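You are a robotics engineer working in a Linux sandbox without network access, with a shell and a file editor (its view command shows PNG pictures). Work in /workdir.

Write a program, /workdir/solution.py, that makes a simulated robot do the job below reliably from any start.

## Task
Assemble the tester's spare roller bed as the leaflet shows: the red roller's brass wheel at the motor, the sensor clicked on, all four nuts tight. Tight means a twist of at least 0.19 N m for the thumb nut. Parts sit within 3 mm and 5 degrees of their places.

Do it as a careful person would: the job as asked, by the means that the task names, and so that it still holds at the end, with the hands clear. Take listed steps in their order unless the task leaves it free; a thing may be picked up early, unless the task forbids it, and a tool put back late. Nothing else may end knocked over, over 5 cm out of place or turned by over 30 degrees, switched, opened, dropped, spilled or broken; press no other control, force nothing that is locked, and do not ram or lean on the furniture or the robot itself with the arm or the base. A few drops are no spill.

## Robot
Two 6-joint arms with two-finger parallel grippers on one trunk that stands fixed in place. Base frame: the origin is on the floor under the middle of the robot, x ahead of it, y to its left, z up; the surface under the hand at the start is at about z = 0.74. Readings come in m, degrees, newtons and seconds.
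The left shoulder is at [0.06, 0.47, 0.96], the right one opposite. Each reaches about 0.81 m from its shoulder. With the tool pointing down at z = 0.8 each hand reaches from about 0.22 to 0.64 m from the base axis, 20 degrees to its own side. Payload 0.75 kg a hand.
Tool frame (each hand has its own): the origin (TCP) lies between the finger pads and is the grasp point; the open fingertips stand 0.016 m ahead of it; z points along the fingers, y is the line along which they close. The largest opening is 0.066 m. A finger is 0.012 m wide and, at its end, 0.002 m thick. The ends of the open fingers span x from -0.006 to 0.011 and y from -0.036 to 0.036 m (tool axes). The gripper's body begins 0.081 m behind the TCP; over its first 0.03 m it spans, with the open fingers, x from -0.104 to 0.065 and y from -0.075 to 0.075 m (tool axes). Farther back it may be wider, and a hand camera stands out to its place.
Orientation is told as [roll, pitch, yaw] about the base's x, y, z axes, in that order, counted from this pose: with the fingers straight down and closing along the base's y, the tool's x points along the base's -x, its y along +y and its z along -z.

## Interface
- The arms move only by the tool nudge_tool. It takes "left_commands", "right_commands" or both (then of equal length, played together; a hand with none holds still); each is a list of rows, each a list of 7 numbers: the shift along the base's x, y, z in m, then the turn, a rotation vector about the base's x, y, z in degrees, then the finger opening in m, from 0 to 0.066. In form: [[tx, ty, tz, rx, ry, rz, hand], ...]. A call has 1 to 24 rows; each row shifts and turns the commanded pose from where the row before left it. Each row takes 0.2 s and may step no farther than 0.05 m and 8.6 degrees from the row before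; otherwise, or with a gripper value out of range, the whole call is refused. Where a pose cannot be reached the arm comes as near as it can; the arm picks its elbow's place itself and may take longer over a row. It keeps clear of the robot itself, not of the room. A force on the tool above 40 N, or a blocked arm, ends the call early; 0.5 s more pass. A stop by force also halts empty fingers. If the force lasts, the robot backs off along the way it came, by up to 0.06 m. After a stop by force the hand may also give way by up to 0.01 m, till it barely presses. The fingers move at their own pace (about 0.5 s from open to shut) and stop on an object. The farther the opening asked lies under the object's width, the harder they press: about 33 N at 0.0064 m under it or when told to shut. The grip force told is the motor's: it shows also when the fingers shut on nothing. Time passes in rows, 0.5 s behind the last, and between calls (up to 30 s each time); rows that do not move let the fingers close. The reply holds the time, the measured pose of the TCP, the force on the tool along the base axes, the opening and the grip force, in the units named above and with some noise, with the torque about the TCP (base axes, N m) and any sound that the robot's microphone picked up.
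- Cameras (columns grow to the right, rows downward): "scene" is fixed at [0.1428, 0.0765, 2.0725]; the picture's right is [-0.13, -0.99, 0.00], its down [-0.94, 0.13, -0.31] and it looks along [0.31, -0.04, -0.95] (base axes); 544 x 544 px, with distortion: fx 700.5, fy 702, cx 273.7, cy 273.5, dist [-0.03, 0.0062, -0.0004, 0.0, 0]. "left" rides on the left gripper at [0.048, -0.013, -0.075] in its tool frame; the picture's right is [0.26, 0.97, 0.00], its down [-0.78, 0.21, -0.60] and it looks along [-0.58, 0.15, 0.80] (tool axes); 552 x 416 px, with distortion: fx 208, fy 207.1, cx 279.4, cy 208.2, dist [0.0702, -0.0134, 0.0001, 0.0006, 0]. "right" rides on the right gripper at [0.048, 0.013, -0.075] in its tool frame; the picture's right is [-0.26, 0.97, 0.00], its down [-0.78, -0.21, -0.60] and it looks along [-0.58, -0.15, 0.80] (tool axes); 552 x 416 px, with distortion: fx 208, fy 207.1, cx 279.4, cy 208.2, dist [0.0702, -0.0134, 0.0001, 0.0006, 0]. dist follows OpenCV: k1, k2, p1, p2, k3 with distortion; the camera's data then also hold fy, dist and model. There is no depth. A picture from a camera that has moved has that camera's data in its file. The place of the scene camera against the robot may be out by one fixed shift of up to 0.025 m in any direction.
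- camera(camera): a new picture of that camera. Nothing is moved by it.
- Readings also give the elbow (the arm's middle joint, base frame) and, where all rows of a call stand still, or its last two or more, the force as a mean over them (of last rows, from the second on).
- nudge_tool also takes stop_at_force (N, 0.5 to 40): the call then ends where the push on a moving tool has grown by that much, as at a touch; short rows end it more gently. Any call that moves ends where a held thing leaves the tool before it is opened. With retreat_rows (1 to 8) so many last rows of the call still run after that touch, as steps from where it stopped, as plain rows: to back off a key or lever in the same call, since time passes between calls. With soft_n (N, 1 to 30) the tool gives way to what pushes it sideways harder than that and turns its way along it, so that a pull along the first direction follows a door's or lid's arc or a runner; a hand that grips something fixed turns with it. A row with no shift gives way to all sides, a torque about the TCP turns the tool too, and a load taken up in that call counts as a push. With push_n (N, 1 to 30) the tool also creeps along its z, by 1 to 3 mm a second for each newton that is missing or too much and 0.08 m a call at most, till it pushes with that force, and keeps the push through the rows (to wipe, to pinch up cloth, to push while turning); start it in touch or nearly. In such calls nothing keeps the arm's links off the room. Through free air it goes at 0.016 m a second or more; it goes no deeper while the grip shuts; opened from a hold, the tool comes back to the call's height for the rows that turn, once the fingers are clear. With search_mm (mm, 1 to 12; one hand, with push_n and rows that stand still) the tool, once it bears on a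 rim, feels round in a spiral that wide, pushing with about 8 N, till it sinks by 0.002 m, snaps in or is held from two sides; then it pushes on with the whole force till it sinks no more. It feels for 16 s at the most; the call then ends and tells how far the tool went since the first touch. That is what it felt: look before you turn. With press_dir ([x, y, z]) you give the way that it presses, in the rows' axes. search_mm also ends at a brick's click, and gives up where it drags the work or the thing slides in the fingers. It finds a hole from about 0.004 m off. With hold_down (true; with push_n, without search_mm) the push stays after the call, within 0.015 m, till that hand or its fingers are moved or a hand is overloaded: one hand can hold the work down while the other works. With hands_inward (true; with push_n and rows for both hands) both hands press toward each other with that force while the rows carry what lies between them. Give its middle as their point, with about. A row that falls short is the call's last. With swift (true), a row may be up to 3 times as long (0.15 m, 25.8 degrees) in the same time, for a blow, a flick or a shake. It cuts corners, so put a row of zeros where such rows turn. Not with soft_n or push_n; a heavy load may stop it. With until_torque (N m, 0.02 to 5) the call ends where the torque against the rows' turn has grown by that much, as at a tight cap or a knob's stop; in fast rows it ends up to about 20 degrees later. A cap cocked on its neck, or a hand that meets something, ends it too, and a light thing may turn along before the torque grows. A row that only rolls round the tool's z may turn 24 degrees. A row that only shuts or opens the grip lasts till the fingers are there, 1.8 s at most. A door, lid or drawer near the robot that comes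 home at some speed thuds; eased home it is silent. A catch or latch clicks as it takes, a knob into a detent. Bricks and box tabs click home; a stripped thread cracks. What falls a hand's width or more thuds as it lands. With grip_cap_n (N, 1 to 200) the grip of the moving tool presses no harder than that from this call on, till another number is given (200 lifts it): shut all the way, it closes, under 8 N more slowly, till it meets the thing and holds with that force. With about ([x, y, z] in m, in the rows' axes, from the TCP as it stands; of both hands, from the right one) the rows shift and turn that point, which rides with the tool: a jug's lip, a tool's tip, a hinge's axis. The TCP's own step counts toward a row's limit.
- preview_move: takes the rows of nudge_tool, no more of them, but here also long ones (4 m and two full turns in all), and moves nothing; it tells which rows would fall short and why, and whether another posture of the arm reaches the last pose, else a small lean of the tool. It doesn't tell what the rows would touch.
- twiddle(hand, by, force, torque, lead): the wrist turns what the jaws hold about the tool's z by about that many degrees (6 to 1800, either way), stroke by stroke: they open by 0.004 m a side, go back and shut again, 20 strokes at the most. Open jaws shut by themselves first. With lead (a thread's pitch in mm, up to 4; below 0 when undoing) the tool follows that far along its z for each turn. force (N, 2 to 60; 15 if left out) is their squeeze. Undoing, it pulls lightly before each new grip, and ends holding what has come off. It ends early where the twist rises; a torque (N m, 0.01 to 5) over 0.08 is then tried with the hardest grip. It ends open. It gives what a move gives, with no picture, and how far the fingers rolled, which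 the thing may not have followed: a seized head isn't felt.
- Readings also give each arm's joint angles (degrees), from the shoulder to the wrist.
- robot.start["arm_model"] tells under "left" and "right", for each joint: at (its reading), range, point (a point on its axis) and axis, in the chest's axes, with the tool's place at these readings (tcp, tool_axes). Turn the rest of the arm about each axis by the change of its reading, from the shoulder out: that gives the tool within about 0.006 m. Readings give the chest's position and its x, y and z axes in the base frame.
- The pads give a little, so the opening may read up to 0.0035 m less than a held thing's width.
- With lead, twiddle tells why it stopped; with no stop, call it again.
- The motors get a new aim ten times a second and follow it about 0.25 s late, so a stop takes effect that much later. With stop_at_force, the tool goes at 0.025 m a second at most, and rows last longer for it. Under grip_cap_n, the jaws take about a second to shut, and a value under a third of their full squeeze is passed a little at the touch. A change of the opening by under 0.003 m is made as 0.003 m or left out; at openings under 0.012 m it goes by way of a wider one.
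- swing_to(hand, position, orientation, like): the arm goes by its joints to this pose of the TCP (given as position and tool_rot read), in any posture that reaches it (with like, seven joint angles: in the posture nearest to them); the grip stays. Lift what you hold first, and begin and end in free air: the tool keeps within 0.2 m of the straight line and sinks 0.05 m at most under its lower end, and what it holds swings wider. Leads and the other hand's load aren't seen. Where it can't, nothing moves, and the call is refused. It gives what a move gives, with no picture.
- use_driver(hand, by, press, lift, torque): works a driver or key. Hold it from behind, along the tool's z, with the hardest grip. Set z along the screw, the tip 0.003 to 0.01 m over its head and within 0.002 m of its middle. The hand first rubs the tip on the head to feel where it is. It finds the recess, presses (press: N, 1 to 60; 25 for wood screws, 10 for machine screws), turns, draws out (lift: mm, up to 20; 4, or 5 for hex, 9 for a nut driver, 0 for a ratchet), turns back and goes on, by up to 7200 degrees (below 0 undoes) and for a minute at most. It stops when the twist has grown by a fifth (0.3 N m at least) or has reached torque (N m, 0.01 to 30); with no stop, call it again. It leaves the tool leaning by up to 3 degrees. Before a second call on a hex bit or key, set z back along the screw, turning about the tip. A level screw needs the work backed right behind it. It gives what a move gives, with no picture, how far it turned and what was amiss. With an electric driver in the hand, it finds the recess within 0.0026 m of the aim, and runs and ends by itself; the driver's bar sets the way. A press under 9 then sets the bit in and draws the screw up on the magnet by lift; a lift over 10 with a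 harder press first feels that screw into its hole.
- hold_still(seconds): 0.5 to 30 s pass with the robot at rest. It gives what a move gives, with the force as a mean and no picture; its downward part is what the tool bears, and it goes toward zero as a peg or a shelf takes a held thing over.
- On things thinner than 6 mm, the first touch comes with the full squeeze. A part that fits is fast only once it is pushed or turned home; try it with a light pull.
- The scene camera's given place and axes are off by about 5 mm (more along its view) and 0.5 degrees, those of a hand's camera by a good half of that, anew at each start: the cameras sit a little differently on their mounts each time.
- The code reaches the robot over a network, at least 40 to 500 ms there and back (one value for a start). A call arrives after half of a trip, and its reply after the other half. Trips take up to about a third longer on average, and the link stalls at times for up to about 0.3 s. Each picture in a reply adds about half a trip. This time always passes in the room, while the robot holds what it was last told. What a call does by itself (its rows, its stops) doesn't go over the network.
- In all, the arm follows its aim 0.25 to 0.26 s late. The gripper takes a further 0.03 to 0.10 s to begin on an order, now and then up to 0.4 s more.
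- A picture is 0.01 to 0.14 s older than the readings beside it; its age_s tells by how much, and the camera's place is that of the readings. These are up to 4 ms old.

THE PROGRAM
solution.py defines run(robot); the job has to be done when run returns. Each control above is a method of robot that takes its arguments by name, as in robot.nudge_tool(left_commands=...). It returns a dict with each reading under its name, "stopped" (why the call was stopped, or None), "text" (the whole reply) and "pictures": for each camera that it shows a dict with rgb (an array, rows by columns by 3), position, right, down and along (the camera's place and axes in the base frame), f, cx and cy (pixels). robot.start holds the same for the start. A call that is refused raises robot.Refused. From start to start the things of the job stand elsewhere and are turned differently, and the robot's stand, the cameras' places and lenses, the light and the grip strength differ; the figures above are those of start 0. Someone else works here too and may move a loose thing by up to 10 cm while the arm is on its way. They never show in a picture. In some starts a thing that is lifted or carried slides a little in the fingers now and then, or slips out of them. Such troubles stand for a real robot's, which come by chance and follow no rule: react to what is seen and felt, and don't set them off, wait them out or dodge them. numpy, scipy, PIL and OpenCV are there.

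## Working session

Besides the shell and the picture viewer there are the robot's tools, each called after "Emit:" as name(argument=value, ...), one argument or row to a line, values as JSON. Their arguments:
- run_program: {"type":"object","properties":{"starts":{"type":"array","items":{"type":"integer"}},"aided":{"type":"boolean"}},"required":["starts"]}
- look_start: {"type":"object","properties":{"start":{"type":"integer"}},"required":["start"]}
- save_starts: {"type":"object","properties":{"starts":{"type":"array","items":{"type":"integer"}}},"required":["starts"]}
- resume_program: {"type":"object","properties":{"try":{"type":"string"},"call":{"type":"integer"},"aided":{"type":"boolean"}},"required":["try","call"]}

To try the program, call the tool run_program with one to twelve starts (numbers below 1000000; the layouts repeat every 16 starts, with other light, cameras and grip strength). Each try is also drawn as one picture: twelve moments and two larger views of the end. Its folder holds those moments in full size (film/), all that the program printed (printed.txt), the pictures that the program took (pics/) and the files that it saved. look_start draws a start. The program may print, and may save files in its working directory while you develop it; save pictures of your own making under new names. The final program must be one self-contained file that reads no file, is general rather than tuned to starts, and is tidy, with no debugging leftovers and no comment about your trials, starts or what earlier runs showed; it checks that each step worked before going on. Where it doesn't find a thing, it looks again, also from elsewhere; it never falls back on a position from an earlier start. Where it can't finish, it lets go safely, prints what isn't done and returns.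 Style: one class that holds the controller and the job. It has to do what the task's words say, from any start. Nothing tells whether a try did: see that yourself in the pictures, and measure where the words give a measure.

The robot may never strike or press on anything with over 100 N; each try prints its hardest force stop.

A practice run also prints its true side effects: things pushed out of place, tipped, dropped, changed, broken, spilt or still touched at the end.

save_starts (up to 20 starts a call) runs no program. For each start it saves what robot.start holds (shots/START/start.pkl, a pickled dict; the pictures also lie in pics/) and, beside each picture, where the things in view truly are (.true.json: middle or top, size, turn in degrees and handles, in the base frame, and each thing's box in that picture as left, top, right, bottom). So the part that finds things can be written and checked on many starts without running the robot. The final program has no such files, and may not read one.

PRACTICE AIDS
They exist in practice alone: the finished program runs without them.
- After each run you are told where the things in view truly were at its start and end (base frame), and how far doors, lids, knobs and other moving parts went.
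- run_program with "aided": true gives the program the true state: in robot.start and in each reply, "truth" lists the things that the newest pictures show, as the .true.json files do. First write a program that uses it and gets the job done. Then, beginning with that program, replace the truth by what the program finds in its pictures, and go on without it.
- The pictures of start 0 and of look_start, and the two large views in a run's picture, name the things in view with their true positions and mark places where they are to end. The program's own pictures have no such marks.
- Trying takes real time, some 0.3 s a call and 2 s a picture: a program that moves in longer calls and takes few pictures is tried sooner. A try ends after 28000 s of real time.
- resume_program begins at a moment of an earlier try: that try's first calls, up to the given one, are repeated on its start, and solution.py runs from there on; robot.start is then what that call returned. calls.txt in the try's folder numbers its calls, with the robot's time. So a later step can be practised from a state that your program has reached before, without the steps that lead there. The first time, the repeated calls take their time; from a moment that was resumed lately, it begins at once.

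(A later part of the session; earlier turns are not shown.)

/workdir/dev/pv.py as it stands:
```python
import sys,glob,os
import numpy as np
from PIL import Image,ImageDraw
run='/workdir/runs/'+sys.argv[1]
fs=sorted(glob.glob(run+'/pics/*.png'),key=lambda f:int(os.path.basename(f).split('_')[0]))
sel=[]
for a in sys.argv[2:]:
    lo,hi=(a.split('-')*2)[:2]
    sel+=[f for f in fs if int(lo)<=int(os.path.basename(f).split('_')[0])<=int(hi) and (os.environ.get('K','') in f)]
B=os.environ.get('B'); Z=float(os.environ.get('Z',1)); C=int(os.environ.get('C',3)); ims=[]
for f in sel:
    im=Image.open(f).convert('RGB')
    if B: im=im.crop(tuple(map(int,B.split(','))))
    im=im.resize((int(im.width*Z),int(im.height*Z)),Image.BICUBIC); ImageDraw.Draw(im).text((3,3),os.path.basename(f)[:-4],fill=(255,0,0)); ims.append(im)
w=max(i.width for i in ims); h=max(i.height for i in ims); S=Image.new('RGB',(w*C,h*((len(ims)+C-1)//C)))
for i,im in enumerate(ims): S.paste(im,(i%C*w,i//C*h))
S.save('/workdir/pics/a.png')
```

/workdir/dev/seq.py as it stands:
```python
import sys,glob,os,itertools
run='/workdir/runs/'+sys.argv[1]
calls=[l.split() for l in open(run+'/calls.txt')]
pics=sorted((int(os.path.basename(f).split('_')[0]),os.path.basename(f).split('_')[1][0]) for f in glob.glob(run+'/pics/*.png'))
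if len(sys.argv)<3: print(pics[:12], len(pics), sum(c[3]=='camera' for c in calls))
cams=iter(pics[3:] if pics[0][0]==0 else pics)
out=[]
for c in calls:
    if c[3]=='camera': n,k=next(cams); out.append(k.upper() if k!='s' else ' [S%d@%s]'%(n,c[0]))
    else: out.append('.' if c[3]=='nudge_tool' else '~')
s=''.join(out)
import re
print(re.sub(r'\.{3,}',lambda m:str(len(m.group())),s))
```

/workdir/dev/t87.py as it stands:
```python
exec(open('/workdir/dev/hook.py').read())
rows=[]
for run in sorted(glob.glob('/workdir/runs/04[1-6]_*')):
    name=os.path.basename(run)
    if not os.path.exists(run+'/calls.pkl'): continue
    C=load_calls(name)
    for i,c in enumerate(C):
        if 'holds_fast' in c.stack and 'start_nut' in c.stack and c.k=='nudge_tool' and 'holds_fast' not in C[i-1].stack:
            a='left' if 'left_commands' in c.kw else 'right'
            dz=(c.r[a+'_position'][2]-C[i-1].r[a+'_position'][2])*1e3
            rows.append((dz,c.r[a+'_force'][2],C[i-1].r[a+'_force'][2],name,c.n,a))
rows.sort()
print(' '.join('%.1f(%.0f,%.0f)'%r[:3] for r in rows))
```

```bash
cd /workdir; ls runs/053_start250/pics | tr '\n' ' '; K=right C=3 Z=0.8 python3 dev/pv.py 053_start250 266-292
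```

```text
000_left.json 000_left.png 000_right.json 000_right.png 000_scene.json 000_scene.png 002_left.json 002_left.png 004_right.json 004_right.png 008_scene.json 008_scene.png 011_left.json 011_left.png 013_left.json 013_left.png 016_left.json 016_left.png 020_right.json 020_right.png 023_right.json 023_right.png 026_right.json 026_right.png 029_scene.json 029_scene.png 030_scene.json 030_scene.png 034_left.json 034_left.png 039_right.json 039_right.png 065_scene.json 065_scene.png 069_left.json 069_left.png 075_right.json 075_right.png 097_scene.json 097_scene.png 099_right.json 099_right.png 101_right.json 101_right.png 104_right.json 104_right.png 108_right.json 108_right.png 112_right.json 112_right.png 114_right.json 114_right.png 126_left.json 126_left.png 128_left.json 128_left.png 130_left.json 130_left.png 135_left.json 135_left.png 138_left.json 138_left.png 141_left.json 141_left.png 148_left.json 148_left.png 154_left.json 154_left.png 156_left.json 156_left.png 159_left.json 159_left.png 161_left.json 161_left.png 165_left.json 165_left.png 169_left.json 169_left.png 171_left.json 171_left.png 175_left.json 175_left.png 181_left.json 181_left.png 183_left.json 183_left.png 185_left.json 185_left.png 188_left.json 188_left.png 192_left.json 192_left.png 194_left.json 194_left.png 196_left.json 196_left.png 204_left.json 204_left.png 209_left.json 209_left.png 212_left.json 212_left.png 214_left.json 214_left.png 216_left.json 216_left.png 221_left.json 221_left.png 224_left.json 224_left.png 226_left.json 226_left.png 231_left.json 231_left.png 236_left.json 236_left.png 240_right.json 240_right.png 243_right.json 243_right.png 245_right.json 245_right.png 250_right.json 250_right.png 252_right.json 252_right.png 254_right.json 254_right.png 260_right.json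 260_right.png 266_right.json 266_right.png 268_right.json 268_right.png 271_right.json 271_right.png 274_right.json 274_right.png 282_scene.json 282_scene.png 283_scene.json 283_scene.png 284_scene.json 284_scene.png 286_right.json 286_right.png 288_right.json 288_right.png 292_scene.json 292_scene.png 293_scene.json 293_scene.png 294_scene.json 294_scene.png 296_right.json 296_right.png 298_right.json 298_right.png 300_right.json 300_right.png 302_right.json 302_right.png 308_left.json 308_left.png 310_right.json 310_right.png 311_scene.json 311_scene.png 313_left.json 313_left.png 315_left.json 315_left.png 317_left.json 317_left.png 322_right.json 322_right.png 324_right.json 324_right.png 326_right.json 326_right.png 328_scene.json 328_scene.png 329_scene.json 329_scene.png 330_scene.json 330_scene.png 332_right.json 332_right.png 334_right.json 334_right.png 336_right.json 336_right.png 338_right.json 338_right.png 340_right.json 340_right.png 342_right.json 342_right.png 346_left.json 346_left.png 348_left.json 348_left.png 350_left.json 350_left.png 352_left.json 352_left.png 354_left.json 354_left.png 356_left.json 356_left.png 360_scene.json 360_scene.png 361_scene.json 361_scene.png 362_scene.json 362_scene.png 364_right.json 364_right.png 366_right.json 366_right.png 368_right.json 368_right.png 370_right.json 370_right.png 372_right.json 372_right.png 374_right.json 374_right.png 377_left.json 377_left.png 380_left.json 380_left.png 382_left.json 382_left.png 384_left.json 384_left.png 386_left.json 386_left.png 388_left.json 388_left.png 392_scene.json 392_scene.png 393_scene.json 393_scene.png 395_right.json 395_right.png 397_right.json 397_right.png 399_right.json 399_right.png 409_left.json 409_left.png 411_right.json 411_right.png 412_scene.json 412_scene.png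 414_left.json 414_left.png 416_left.json 416_left.png 418_left.json 418_left.png 422_right.json 422_right.png 424_right.json 424_right.png 427_right.json 427_right.png 429_scene.json 429_scene.png 430_scene.json 430_scene.png 432_left.json 432_left.png 434_left.json 434_left.png 436_left.json 436_left.png 440_scene.json 440_scene.png 441_scene.json 441_scene.png 443_left.json 443_left.png 445_left.json 445_left.png 447_left.json 447_left.png 451_scene.json 451_scene.png 452_scene.json 452_scene.png 454_right.json 454_right.png 457_right.json 457_right.png 459_right.json 459_right.png 465_left.json 465_left.png 467_right.json 467_right.png 468_scene.json 468_scene.png 470_left.json 470_left.png 472_left.json 472_left.png 474_left.json 474_left.png 478_right.json 478_right.png 480_right.json 480_right.png 482_right.json 482_right.png 484_scene.json 484_scene.png 485_scene.json 485_scene.png 487_right.json 487_right.png 490_right.json 490_right.png 
```

View /workdir/pics/a.png

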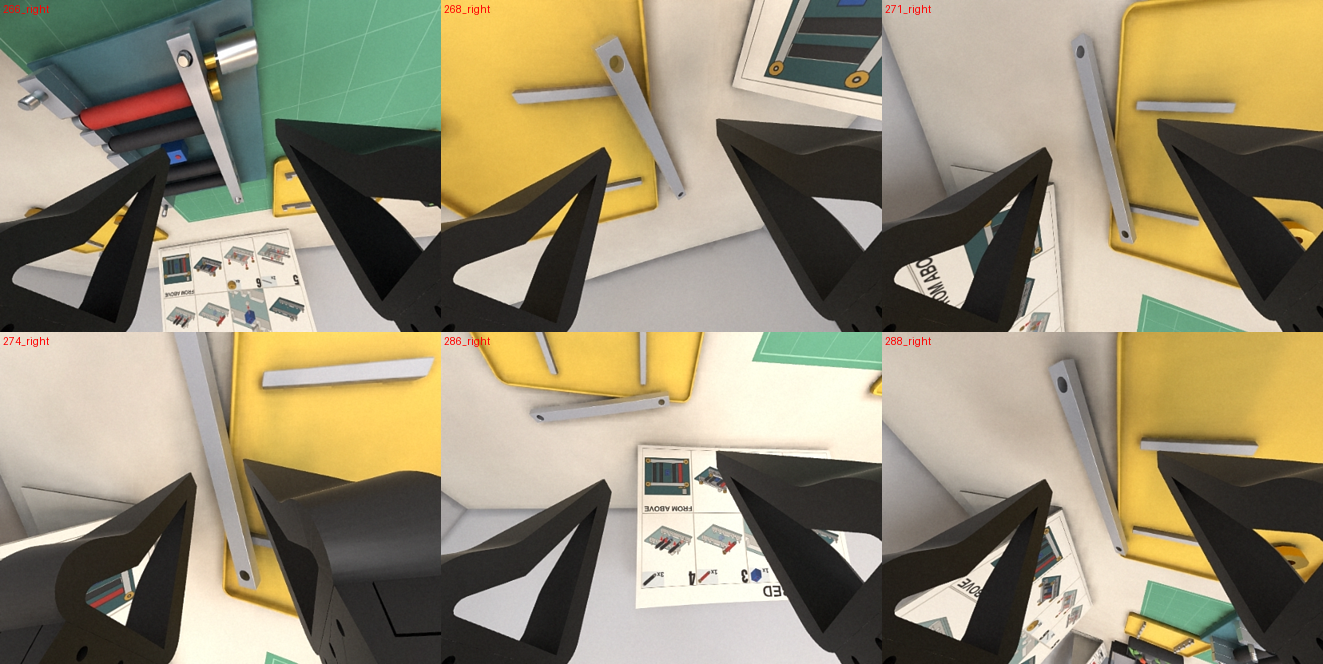

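```bash
cd /workdir; cat src/b_models.py | sed -n 1,174p
```

```text
# Shapes, given in millimetres: edge samples to match, and convex solids that hide them

def new_shape(step):
    return Record(step=step, points=[], tangents=[], rods=[], solids=[])


def between(a, b, count):
    return a + np.outer((np.arange(count) + 0.5) / count, b - a)


def add_line(shape, a, b):
    a, b = np.array(a, float), np.array(b, float)
    count = max(1, round(np.linalg.norm(b - a) / shape.step))
    shape.points += list(between(a, b, count))
    shape.tangents += [unit(b - a)] * count


def add_prism(shape, outline, depth):
    near = np.array(outline, float)
    far = near + depth
    for i in range(len(near)):
        add_line(shape, near[i - 1], near[i])
        add_line(shape, far[i - 1], far[i])
        add_line(shape, near[i], far[i])


def add_box(shape, xs, ys, zs):
    add_prism(shape, [(xs[i], ys[j], zs[0]) for i, j in ((0, 0), (1, 0), (1, 1), (0, 1))],
              (0, 0, zs[1] - zs[0]))
    shape.solids.append(list(product(xs, ys, zs)))


def circle(centre, axis, radius, count):
    u = unit(np.cross(axis, (1.0, 0, 0)))
    angles = 2 * np.pi * (np.arange(count) + 0.5) / count
    spokes = np.outer(np.cos(angles), u) + np.outer(np.sin(angles), np.cross(axis, u))
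    return centre + radius * spokes, np.cross(axis, spokes)


def add_circle(shape, centre, radius, axis=UP):
    points, tangents = circle(centre, axis, radius, max(16, int(2 * np.pi * radius / shape.step)))
    shape.points += list(points)
    shape.tangents += list(tangents)


def add_rod(shape, a, b, radius):
    a, b = np.array(a, float), np.array(b, float)
    axis = unit(b - a)
    for end in (a, b):
        add_circle(shape, end, radius, axis)
    count = max(2, int(np.linalg.norm(b - a) / shape.step))
    shape.rods.append((between(a, b, count) * MM, axis, radius * MM))
    shape.solids.append(np.vstack([circle(end, axis, radius, 12)[0] for end in (a, b)]))


def with_planes(shape):
    faces = [np.unique(ConvexHull(solid).equations.round(7), axis=0) for solid in shape.solids]
    most = max(map(len, faces))
    shape.planes = np.array([f[np.arange(most) % len(f)] for f in faces], np.float32)
    return shape


def finished(shape):
    shape.points, shape.tangents = np.array(shape.points) * MM, np.array(shape.tangents)
    shape.solids = [np.array(solid) * MM for solid in shape.solids]
    return with_planes(shape)


def joined(placed):
    """One shape made of finished shapes, each at its pose."""
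    return with_planes(Record(
        points=np.vstack([carry(T, shape.points) for shape, T in placed]),
        tangents=np.vstack([shape.tangents @ T[:3, :3].T for shape, T in placed]),
        rods=[(carry(T, spine), T[:3, :3] @ axis, radius)
              for shape, T in placed for spine, axis, radius in shape.rods],
        solids=[carry(T, solid) for shape, T in placed for solid in shape.solids]))


def surface(shape, T):
    """Points on the edges of a shape at T, and along the tops of its rods."""
    return np.vstack([carry(T, shape.points)]
                     + [carry(T, spine) + UP * radius for spine, _, radius in shape.rods])


RAIL_Y, RAIL_TOP, STUD_X, STUD_TOP, AXLE_Z = 61, 27, 98, 47, 18.7
NOTCHES = (-67, -33, 33, 67)
SENSOR_HEIGHT, BAR_HEIGHT, NUT_HEIGHT, THREAD_PITCH = 23.3, 11.6, 15, 1.25


def frame_shape():
    """Origin on the plate under the sensor's peg; the motor is at -x on the +y side."""
    shape = new_shape(3)
    add_box(shape, (-113.7, 113.7), (-77, 113.7), (-11, 0))
    sides = [-110] + [x + s * 8.45 for x in NOTCHES for s in (-1, 1)] + [110]
    teeth = [[(a, 10.6), (a, 25.2), (a + 1.4, RAIL_TOP), (b - 1.4, RAIL_TOP), (b, 25.2), (b, 10.6)]
             for a, b in zip(sides[::2], sides[1::2])]
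    foot = [(sides[-1], 0), (sides[0], 0)]
    for y in (-RAIL_Y, RAIL_Y):
        add_prism(shape, [(x, y - 8, z) for x, z in foot + sum(teeth, [])[1:-1]], (0, 16, 0))
        for outline in teeth + [foot + [teeth[0][0], teeth[-1][-1]]]:
            shape.solids.append([(x, y + s, z) for x, z in outline for s in (-8, 8)])
        for x in (-STUD_X, STUD_X):
            add_rod(shape, (x, y, RAIL_TOP), (x, y, STUD_TOP - 0.9), 3.75)
            add_circle(shape, (x, y, STUD_TOP + 0.1), 2.95)
    add_box(shape, (-3.9, 3.9), (-7, 7), (0, 6.1))
    add_box(shape, (-3, 3), (-6, 6), (6.1, 8))
    add_rod(shape, (-86.2, 82.9, 19), (-86.2, 110.9, 19), 11.8)
    add_rod(shape, (-86.2, 71.8, 19), (-86.2, 80.2, 19), 5.3)
    return finished(shape)


def sensor_shape():
    """Origin in the middle of the top, between the eyes; the socket is underneath."""
    shape = new_shape(2)
    add_box(shape, (-9.7, 9.7), (-14.8, 14.8), (-SENSOR_HEIGHT, 0))
    for s in (-1, 1):
        add_circle(shape, (0, 7 * s, 0.55), 3.25)
        for corner in (-4.35, 7.45), (4.35, -7.45):
            add_line(shape, (4.35 * s, 7.45 * s, -SENSOR_HEIGHT), (*corner, -SENSOR_HEIGHT))
    return finished(shape)


def roller_shape(wheel):
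    """Origin in the middle of the body, the axis along y, the brass wheel at +y."""
    shape = new_shape(3)
    add_rod(shape, (0, -51.3, 0), (0, 51.3, 0), 9.95)
    for s in (-1, 1):
        add_rod(shape, (0, s * 55.05, 0), (0, s * 62.8, 0), 7.9)
    if wheel:
        add_rod(shape, (0, 71.8, 0), (0, 79.6, 0), 12.1)
    return finished(shape)


def bar_shape():
    """Origin in the middle of the top, the length along x."""
    shape = new_shape(4)
    add_box(shape, (-109.9, 109.9), (-8, 8), (-BAR_HEIGHT, 0))
    for x in (-STUD_X, STUD_X):
        add_circle(shape, (x, 0, 0), 4.55)
    return finished(shape)


def nut_shape():
    """Origin in the middle of the top; the narrow collar is underneath."""
    shape = new_shape(2)
    add_rod(shape, (0, 0, -10), (0, 0, 0), 12.6)
    add_rod(shape, (0, 0, -NUT_HEIGHT), (0, 0, -10), 8)
    for z in (0, -NUT_HEIGHT):
        add_circle(shape, (0, 0, z), 4.15)
    return finished(shape)


def finger_shape(opening):
    """Both fingers in the tool's frame."""
    tip, heel = (9.1, 0.4, 17), (-0.7, 0, 15.8)
    bend, root, back = (-10.4, 2.7, -10.8), (-22.8, 6.1, -45.3), (18.2, 23.6, -31.5)
    apex, kink, corner = (2.5, 2.05, -1.5), (9.8, 5.4, -37), (-16.9, 7.3, -55.6)
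    edges = ((tip, heel), (heel, bend), (bend, root), (tip, back), (apex, kink), (apex, corner),
             ((2, 7.5, -55.6), corner))
    wedge = [tip, heel, bend, root, back, (18, 5, -31.5), (-24, 7, -58), (-10, 24, -31.5)]
    knuckle = [(x, y, z) for x, z in ((18, -31), (24, -37), (26, -46), (22, -54), (0, -50))
               for y in (6, 28)]
    base = list(product((-24, 18), (7, 30), (-56, -72)))
    shape = new_shape(2.5)
    for side in (-1, 1):
        def placed(points):
            return (np.array(points) + (0, opening / MM / 2, 0)) * (1, side, 1)
        for edge in edges:
            a, b = placed(edge)
            add_line(shape, a, a + (b - a) * (0.8 if edge[1] is back else 1))
        shape.solids += [placed(solid) for solid in (wedge, knuckle, base)]
    return finished(shape)
```

```bash
cd /workdir; python3 dev/t87.py | fold -w 200; grep -c "doesn't show" runs/0[34]*/log.txt | grep -v ':0' | tr '\n' ' '; echo; grep -h -B3 "holds_fast -> False" runs/04[1-6]*/log.txt | grep -v fit | head -40
```

```text
-3.2(-9,4) -1.0(-3,-0) -0.3(-6,-0) -0.1(-6,4) -0.1(-3,1) 0.0(-12,-2) 0.0(-12,-4) 0.0(-8,-2) 0.0(-7,3) 0.0(-7,1) 0.0(-6,-4) 0.0(-5,0) 0.0(-3,1) 0.0(-2,-2) 0.1(-14,2) 0.1(-14,0) 0.1(-12,6) 0.1(-10,2) 0.
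1(-10,-1) 0.1(-10,0) 0.1(-10,3) 0.1(-10,4) 0.1(-9,2) 0.1(-9,4) 0.1(-9,-4) 0.1(-9,1) 0.1(-7,3) 0.1(-7,-1) 0.1(-6,0) 0.1(-6,-4) 0.1(-4,-4) 0.1(-0,-2) 0.1(-12,4) 0.2(-17,2) 0.2(-15,2) 0.2(-14,5) 0.2(-14,
2) 0.2(-12,3) 0.2(-11,-1) 0.2(-11,5) 0.2(-9,6) 0.2(-8,4) 0.2(-8,2) 0.2(-8,1) 0.2(-6,2) 0.2(-6,4) 0.2(-12,3) 0.2(-11,1) 0.2(-9,2) 0.2(-8,2) 0.2(-8,-2) 0.2(-6,2) 0.2(-1,2) 0.3(-13,4) 0.3(-13,-0) 0.3(-8,
3) 0.3(-8,-5) 0.3(-8,2) 0.3(-8,-4) 0.3(-8,-2) 0.3(-10,2) 0.3(-4,-3) 0.4(-15,2) 0.4(-13,8) 0.4(-10,4) 0.4(-8,1) 0.4(-8,-2) 0.4(-5,-1) 0.4(-3,4) 0.4(-14,1) 0.4(-14,2) 0.4(-11,2) 0.4(-10,0) 0.4(-8,-3) 0.
4(-5,5) 0.4(-5,-1) 0.4(-4,3) 0.5(-11,-3) 0.5(-8,-2) 0.5(-6,-4) 0.5(-6,1) 0.5(-18,1) 0.6(-10,4) 0.7(-7,-7) 0.7(-8,2) 0.7(-7,-2) 0.7(-3,1) 0.8(-18,3) 0.8(-9,-1) 0.8(-4,3) 0.8(-8,-1) 0.8(-3,-1) 0.8(-2,2)
 0.9(-8,-3) 0.9(-8,11) 0.9(-7,-2) 0.9(-5,-2) 0.9(-3,-0) 0.9(-3,2) 1.0(-12,6) 1.0(-9,2) 1.0(-9,5) 1.0(-5,2) 1.1(-13,-0) 1.1(-10,-2) 1.1(-10,1) 1.1(-9,1) 1.1(-8,-5) 1.1(-8,1) 1.2(-8,-2) 1.9(-4,-0) 2.3(-
2,-0) 2.5(-2,-2) 2.7(-8,3) 2.8(-3,-0) 2.8(-3,-2) 3.0(-2,-0) 3.1(-3,-0) 3.3(-2,-1) 3.4(-2,-0) 3.6(-3,-3) 3.6(-3,1) 3.6(-1,-1) 3.7(-3,-2) 3.7(-2,-1) 3.8(-4,-0) 3.9(-2,-1) 4.0(-3,0) 4.0(-3,-3) 4.0(-2,-2)
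 4.2(-2,-1) 4.2(0,3) 4.4(-3,-2) 4.5(-3,-2) 4.6(-3,-2) 4.6(-2,-0) 4.6(-2,-2) 4.8(-3,-2) 5.0(-3,-0) 5.1(-3,-2) 5.2(-2,-2) 5.2(-1,-2) 5.3(-2,-2) 5.5(-2,-0) 5.6(-1,-2) 5.7(-2,-0) 5.9(-1,-1) 6.0(-2,-1) 6.4
(-2,0) 6.5(-2,0) 6.6(-2,-2) 6.9(-1,-2) 7.0(-1,-1) 7.4(-1,-1) 7.9(-1,-1) 8.0(-1,0) 8.6(-0,-0)
runs/034_start12/log.txt:5 runs/034_start5/log.txt:1 runs/034_start7/log.txt:1 runs/037_start16/log.txt:1 runs/037_start18/log.txt:1 runs/037_start24/log.txt:1 runs/037_start28/log.txt:9 runs/037_start30/log.txt:9 
524   lower -> True [-0.55  0.57  1.66 -0.03  0.05  0.12] lean 32 roll 0 yaw 60 [-1.4, -0.2, -0.8]
526   holds_fast -> False
--
345   lower -> True [ 1.04  1.19  3.29  0.25 -0.24  0.07] lean 8 roll -0 yaw 75 [-0.8, -4.0, -0.5]
347   holds_fast -> False
--
457   lower -> True [-0.51  1.    1.19  0.54  0.01  0.16] lean 18 roll -0 yaw 75 [-2.0, -3.9, 1.4]
459   holds_fast -> False
--
479   lower -> True [-0.58  1.43  1.98  0.32 -0.02  0.02] lean 1 roll 0 yaw 60 [-1.4, -1.6, -0.5]
481   holds_fast -> False
485   lower -> True [-0.66  0.71 -0.07  0.19 -0.07 -0.01] lean 3 roll 0 yaw 60 [-3.4, -6.0, -4.9]
487   holds_fast -> False
--
698   lower -> True [ 0.5   0.29  0.01  0.18 -0.11 -0.19] lean 23 roll 0 yaw 59 [-11.5, -15.0, -4.2]
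700   holds_fast -> False
--
421   lower -> True [ 0.19  0.79  1.86  0.28 -0.36 -0.12] lean 8 roll 0 yaw 49 [-6.9, -8.2, -0.6]
423   holds_fast -> False
--
377   lower -> True [ 0.16 -0.08 -2.31 -0.06 -0.03  0.05] lean 7 roll -0 yaw -63 [-0.2, -0.8, -0.3]
379   holds_fast -> False
382   lower -> True [ 0.1   0.04 -3.88  0.11  0.04 -0.16] lean 7 roll -0 yaw -63 [1.5, -2.0, -2.1]
384   holds_fast -> False
389   lower -> True [-0.8   0.46 -2.34 -0.14  0.15  0.01] lean 8 roll -0 yaw -63 [-2.9, 5.5, -1.1]
391   holds_fast -> False
399   lower -> True [-0.59  1.1  -1.92 -0.16 -0.12 -0.1 ] lean 7 roll -0 yaw -63 [-0.2, -0.7, -1.2]
401   holds_fast -> False
405   lower -> True [-0.38  0.87 -1.59 -0.05 -0.03 -0.05] lean 7 roll -0 yaw -63 [-0.9, 3.4, -2.5]
407   holds_fast -> False
415   lower -> True [ 0.25  0.25 -2.5   0.15 -0.06 -0.11] lean 7 roll -0 yaw -63 [-2.4, 4.4, -1.1]
417   holds_fast -> False
421   lower -> True [ 0.8   0.13 -3.16 -0.03 -0.13  0.  ] lean 7 roll -0 yaw -63 [-1.8, 2.6, -1.1]
423   holds_fast -> False
427   lower -> True [-0.04 -0.19 -3.99  0.03 -0.13 -0.12] lean 8 roll -0 yaw -63 [-0.5, 1.0, -1.8]
429   holds_fast -> False
434   lower -> True [-0.16 -0.12 -0.48  0.    0.01 -0.  ] lean 6 roll -0 yaw -63 [-1.7, 1.7, -0.6]
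436   holds_fast -> False
443   lower -> True [-0.2   1.2  -4.06  0.07 -0.08  0.3 ] lean 7 roll -0 yaw -63 [-1.6, 2.6, -0.1]
445   holds_fast -> False
```

```bash
cd /workdir; python3 dev/seq.py 053_start252 x | fold -w 220 | head -30; python3 dev/seq.py 052_start227 x | fold -w 220 | head -30
```

```text
~L~R.. [S8@7].L.L.L..R.R.R. [S28@22] [S29@23]..L4R24 [S71@56].R.R.R5R.R.R7R10L.L.L3L..L.L3L6L4L..L.L.L3L.L.L6L4L.L.L.L3L.L.L..L4L..L.L.L4L.L.L3L4L..R.R.R5R..R.R6R4R..R6 [S271@234].R.R.R12 [S291@253].R.R.R3R.R.R3R4R.R.R.R
3R.R.R12R7R5R5R7R5R6R6R5~~3R15R.R.R3R.R.R12L9L~~.. [S464@418] [S465@419]3L~~.. [S474@428] [S475@429].R.R.R3R.R5R7R~~8~L~R [S517@470].L.L.L3R.R.R. [S533@486] [S534@487].R.R.R3R.R.R14L13L10L7L6L6L6L7L4~~3L13L12L12L13L14L11
R.R.R3R.R.R12R7R6R10R6R6R10R9R6~~..R13L~~. [S839@784] [S840@785] [S841@786].R.R.R.R.R..L~~. [S858@803] [S859@804] [S860@805].R.R.R.R.R.R..L~~.~L~R [S883@828].L.L.L3R.R.R. [S899@844] [S900@845] [S901@846].R.R.R.R.R.R..L.L
.L.L.L.L.L.L.L~~. [S936@881] [S937@882] [S938@883].R.R.R.R.R.R..L.L.L.L~~. [S963@908] [S964@909] [S965@910].R.R.R.R.R.R..L.L.L.L.L.L..R~~.~L~R [S1001@946].L.L.L3R.R.R. [S1017@962] [S1018@963] [S1019@964].R.R.R.R.R.R..L.L
.L.L.L.L~~. [S1048@993] [S1049@994].R.R~~. [S1057@1002] [S1058@1003] [S1059@1004].R.R.R.R.R~~.~L~R [S1077@1022].L.L.L3R.R.R. [S1093@1038] [S1094@1039] [S1095@1040].L~~.
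~L~R.. [S8@7].L.L.L..R.R.R. [S28@22] [S29@23]..L3R18 [S62@49].R.R.R3R.R.R10L.L.L4L.L.L3L4L.L.L.L3L.L.L.L4L.L.L.L5L.L.L6L4L.L.L.L3L.L.L.L4L..R.R.R3R.R.R8R4R..R.R.R12 [S251@215].R.R.R4R..R.R8R4R.R.R.R5R.R.R15L8L6L6L8L6L8L5
~~..L10R.R.R5R..R.R17L8L~~.. [S440@393] [S441@394]3L~~.. [S450@403] [S451@404].R.R.R3R.R.R15L~~..~L~R [S491@443].L.L.L3R.R.R. [S508@459] [S509@460]3L~~.. [S518@469] [S519@470].L.L.L3L.L.L12L9L7L6L6L7L6L6~~3L12R.R.R5R.R.R
12R8R6R7R6R7R5R8R5~~3R15L.L.L11 [S749@693].L.L.L3L.LL14R8R5R8R5R5R7R6R4~~3R16R12~~..
```

```bash
cd /workdir; ls runs/052_start227/pics/*.png | sed 's/.*\///; s/.png//' | awk -F_ '$1>385 && $1<530' | tr '\n' ' '; K=left,right C=4 Z=0.6 python3 dev/pv.py 052_start227 395-486; cat dev/pv.py
```

```text
391_right 393_right 395_right 401_right 404_right 406_right 425_left 435_left 440_scene 441_scene 445_left 450_scene 451_scene 453_right 455_right 457_right 461_right 463_right 465_right 482_left 488_left 490_right 491_scene 493_left 495_left 497_left 501_right 503_right 505_right 508_scene 509_scene 513_left 518_scene 519_scene 521_left 523_left 525_left 529_left import sys,glob,os
import numpy as np
from PIL import Image,ImageDraw
run='/workdir/runs/'+sys.argv[1]
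fs=sorted(glob.glob(run+'/pics/*.png'),key=lambda f:int(os.path.basename(f).split('_')[0]))
sel=[]
for a in sys.argv[2:]:
    lo,hi=(a.split('-')*2)[:2]
    sel+=[f for f in fs if int(lo)<=int(os.path.basename(f).split('_')[0])<=int(hi) and (os.environ.get('K','') in f)]
B=os.environ.get('B'); Z=float(os.environ.get('Z',1)); C=int(os.environ.get('C',3)); ims=[]
for f in sel:
    im=Image.open(f).convert('RGB')
    if B: im=im.crop(tuple(map(int,B.split(','))))
    im=im.resize((int(im.width*Z),int(im.height*Z)),Image.BICUBIC); ImageDraw.Draw(im).text((3,3),os.path.basename(f)[:-4],fill=(255,0,0)); ims.append(im)
w=max(i.width for i in ims); h=max(i.height for i in ims); S=Image.new('RGB',(w*C,h*((len(ims)+C-1)//C)))
for i,im in enumerate(ims): S.paste(im,(i%C*w,i//C*h))
S.save('/workdir/pics/a.png')Traceback (most recent call last):
  File "/workdir/dev/pv.py", line 15, in <module>
    w=max(i.width for i in ims); h=max(i.height for i in ims); S=Image.new('RGB',(w*C,h*((len(ims)+C-1)//C)))
ValueError: max() iterable argument is empty
```

```bash
cd /workdir; C=3 Z=0.8 python3 dev/pv.py 052_start227 404 406 425 435 445 463 465 482 513
```

```text
(no output)
```

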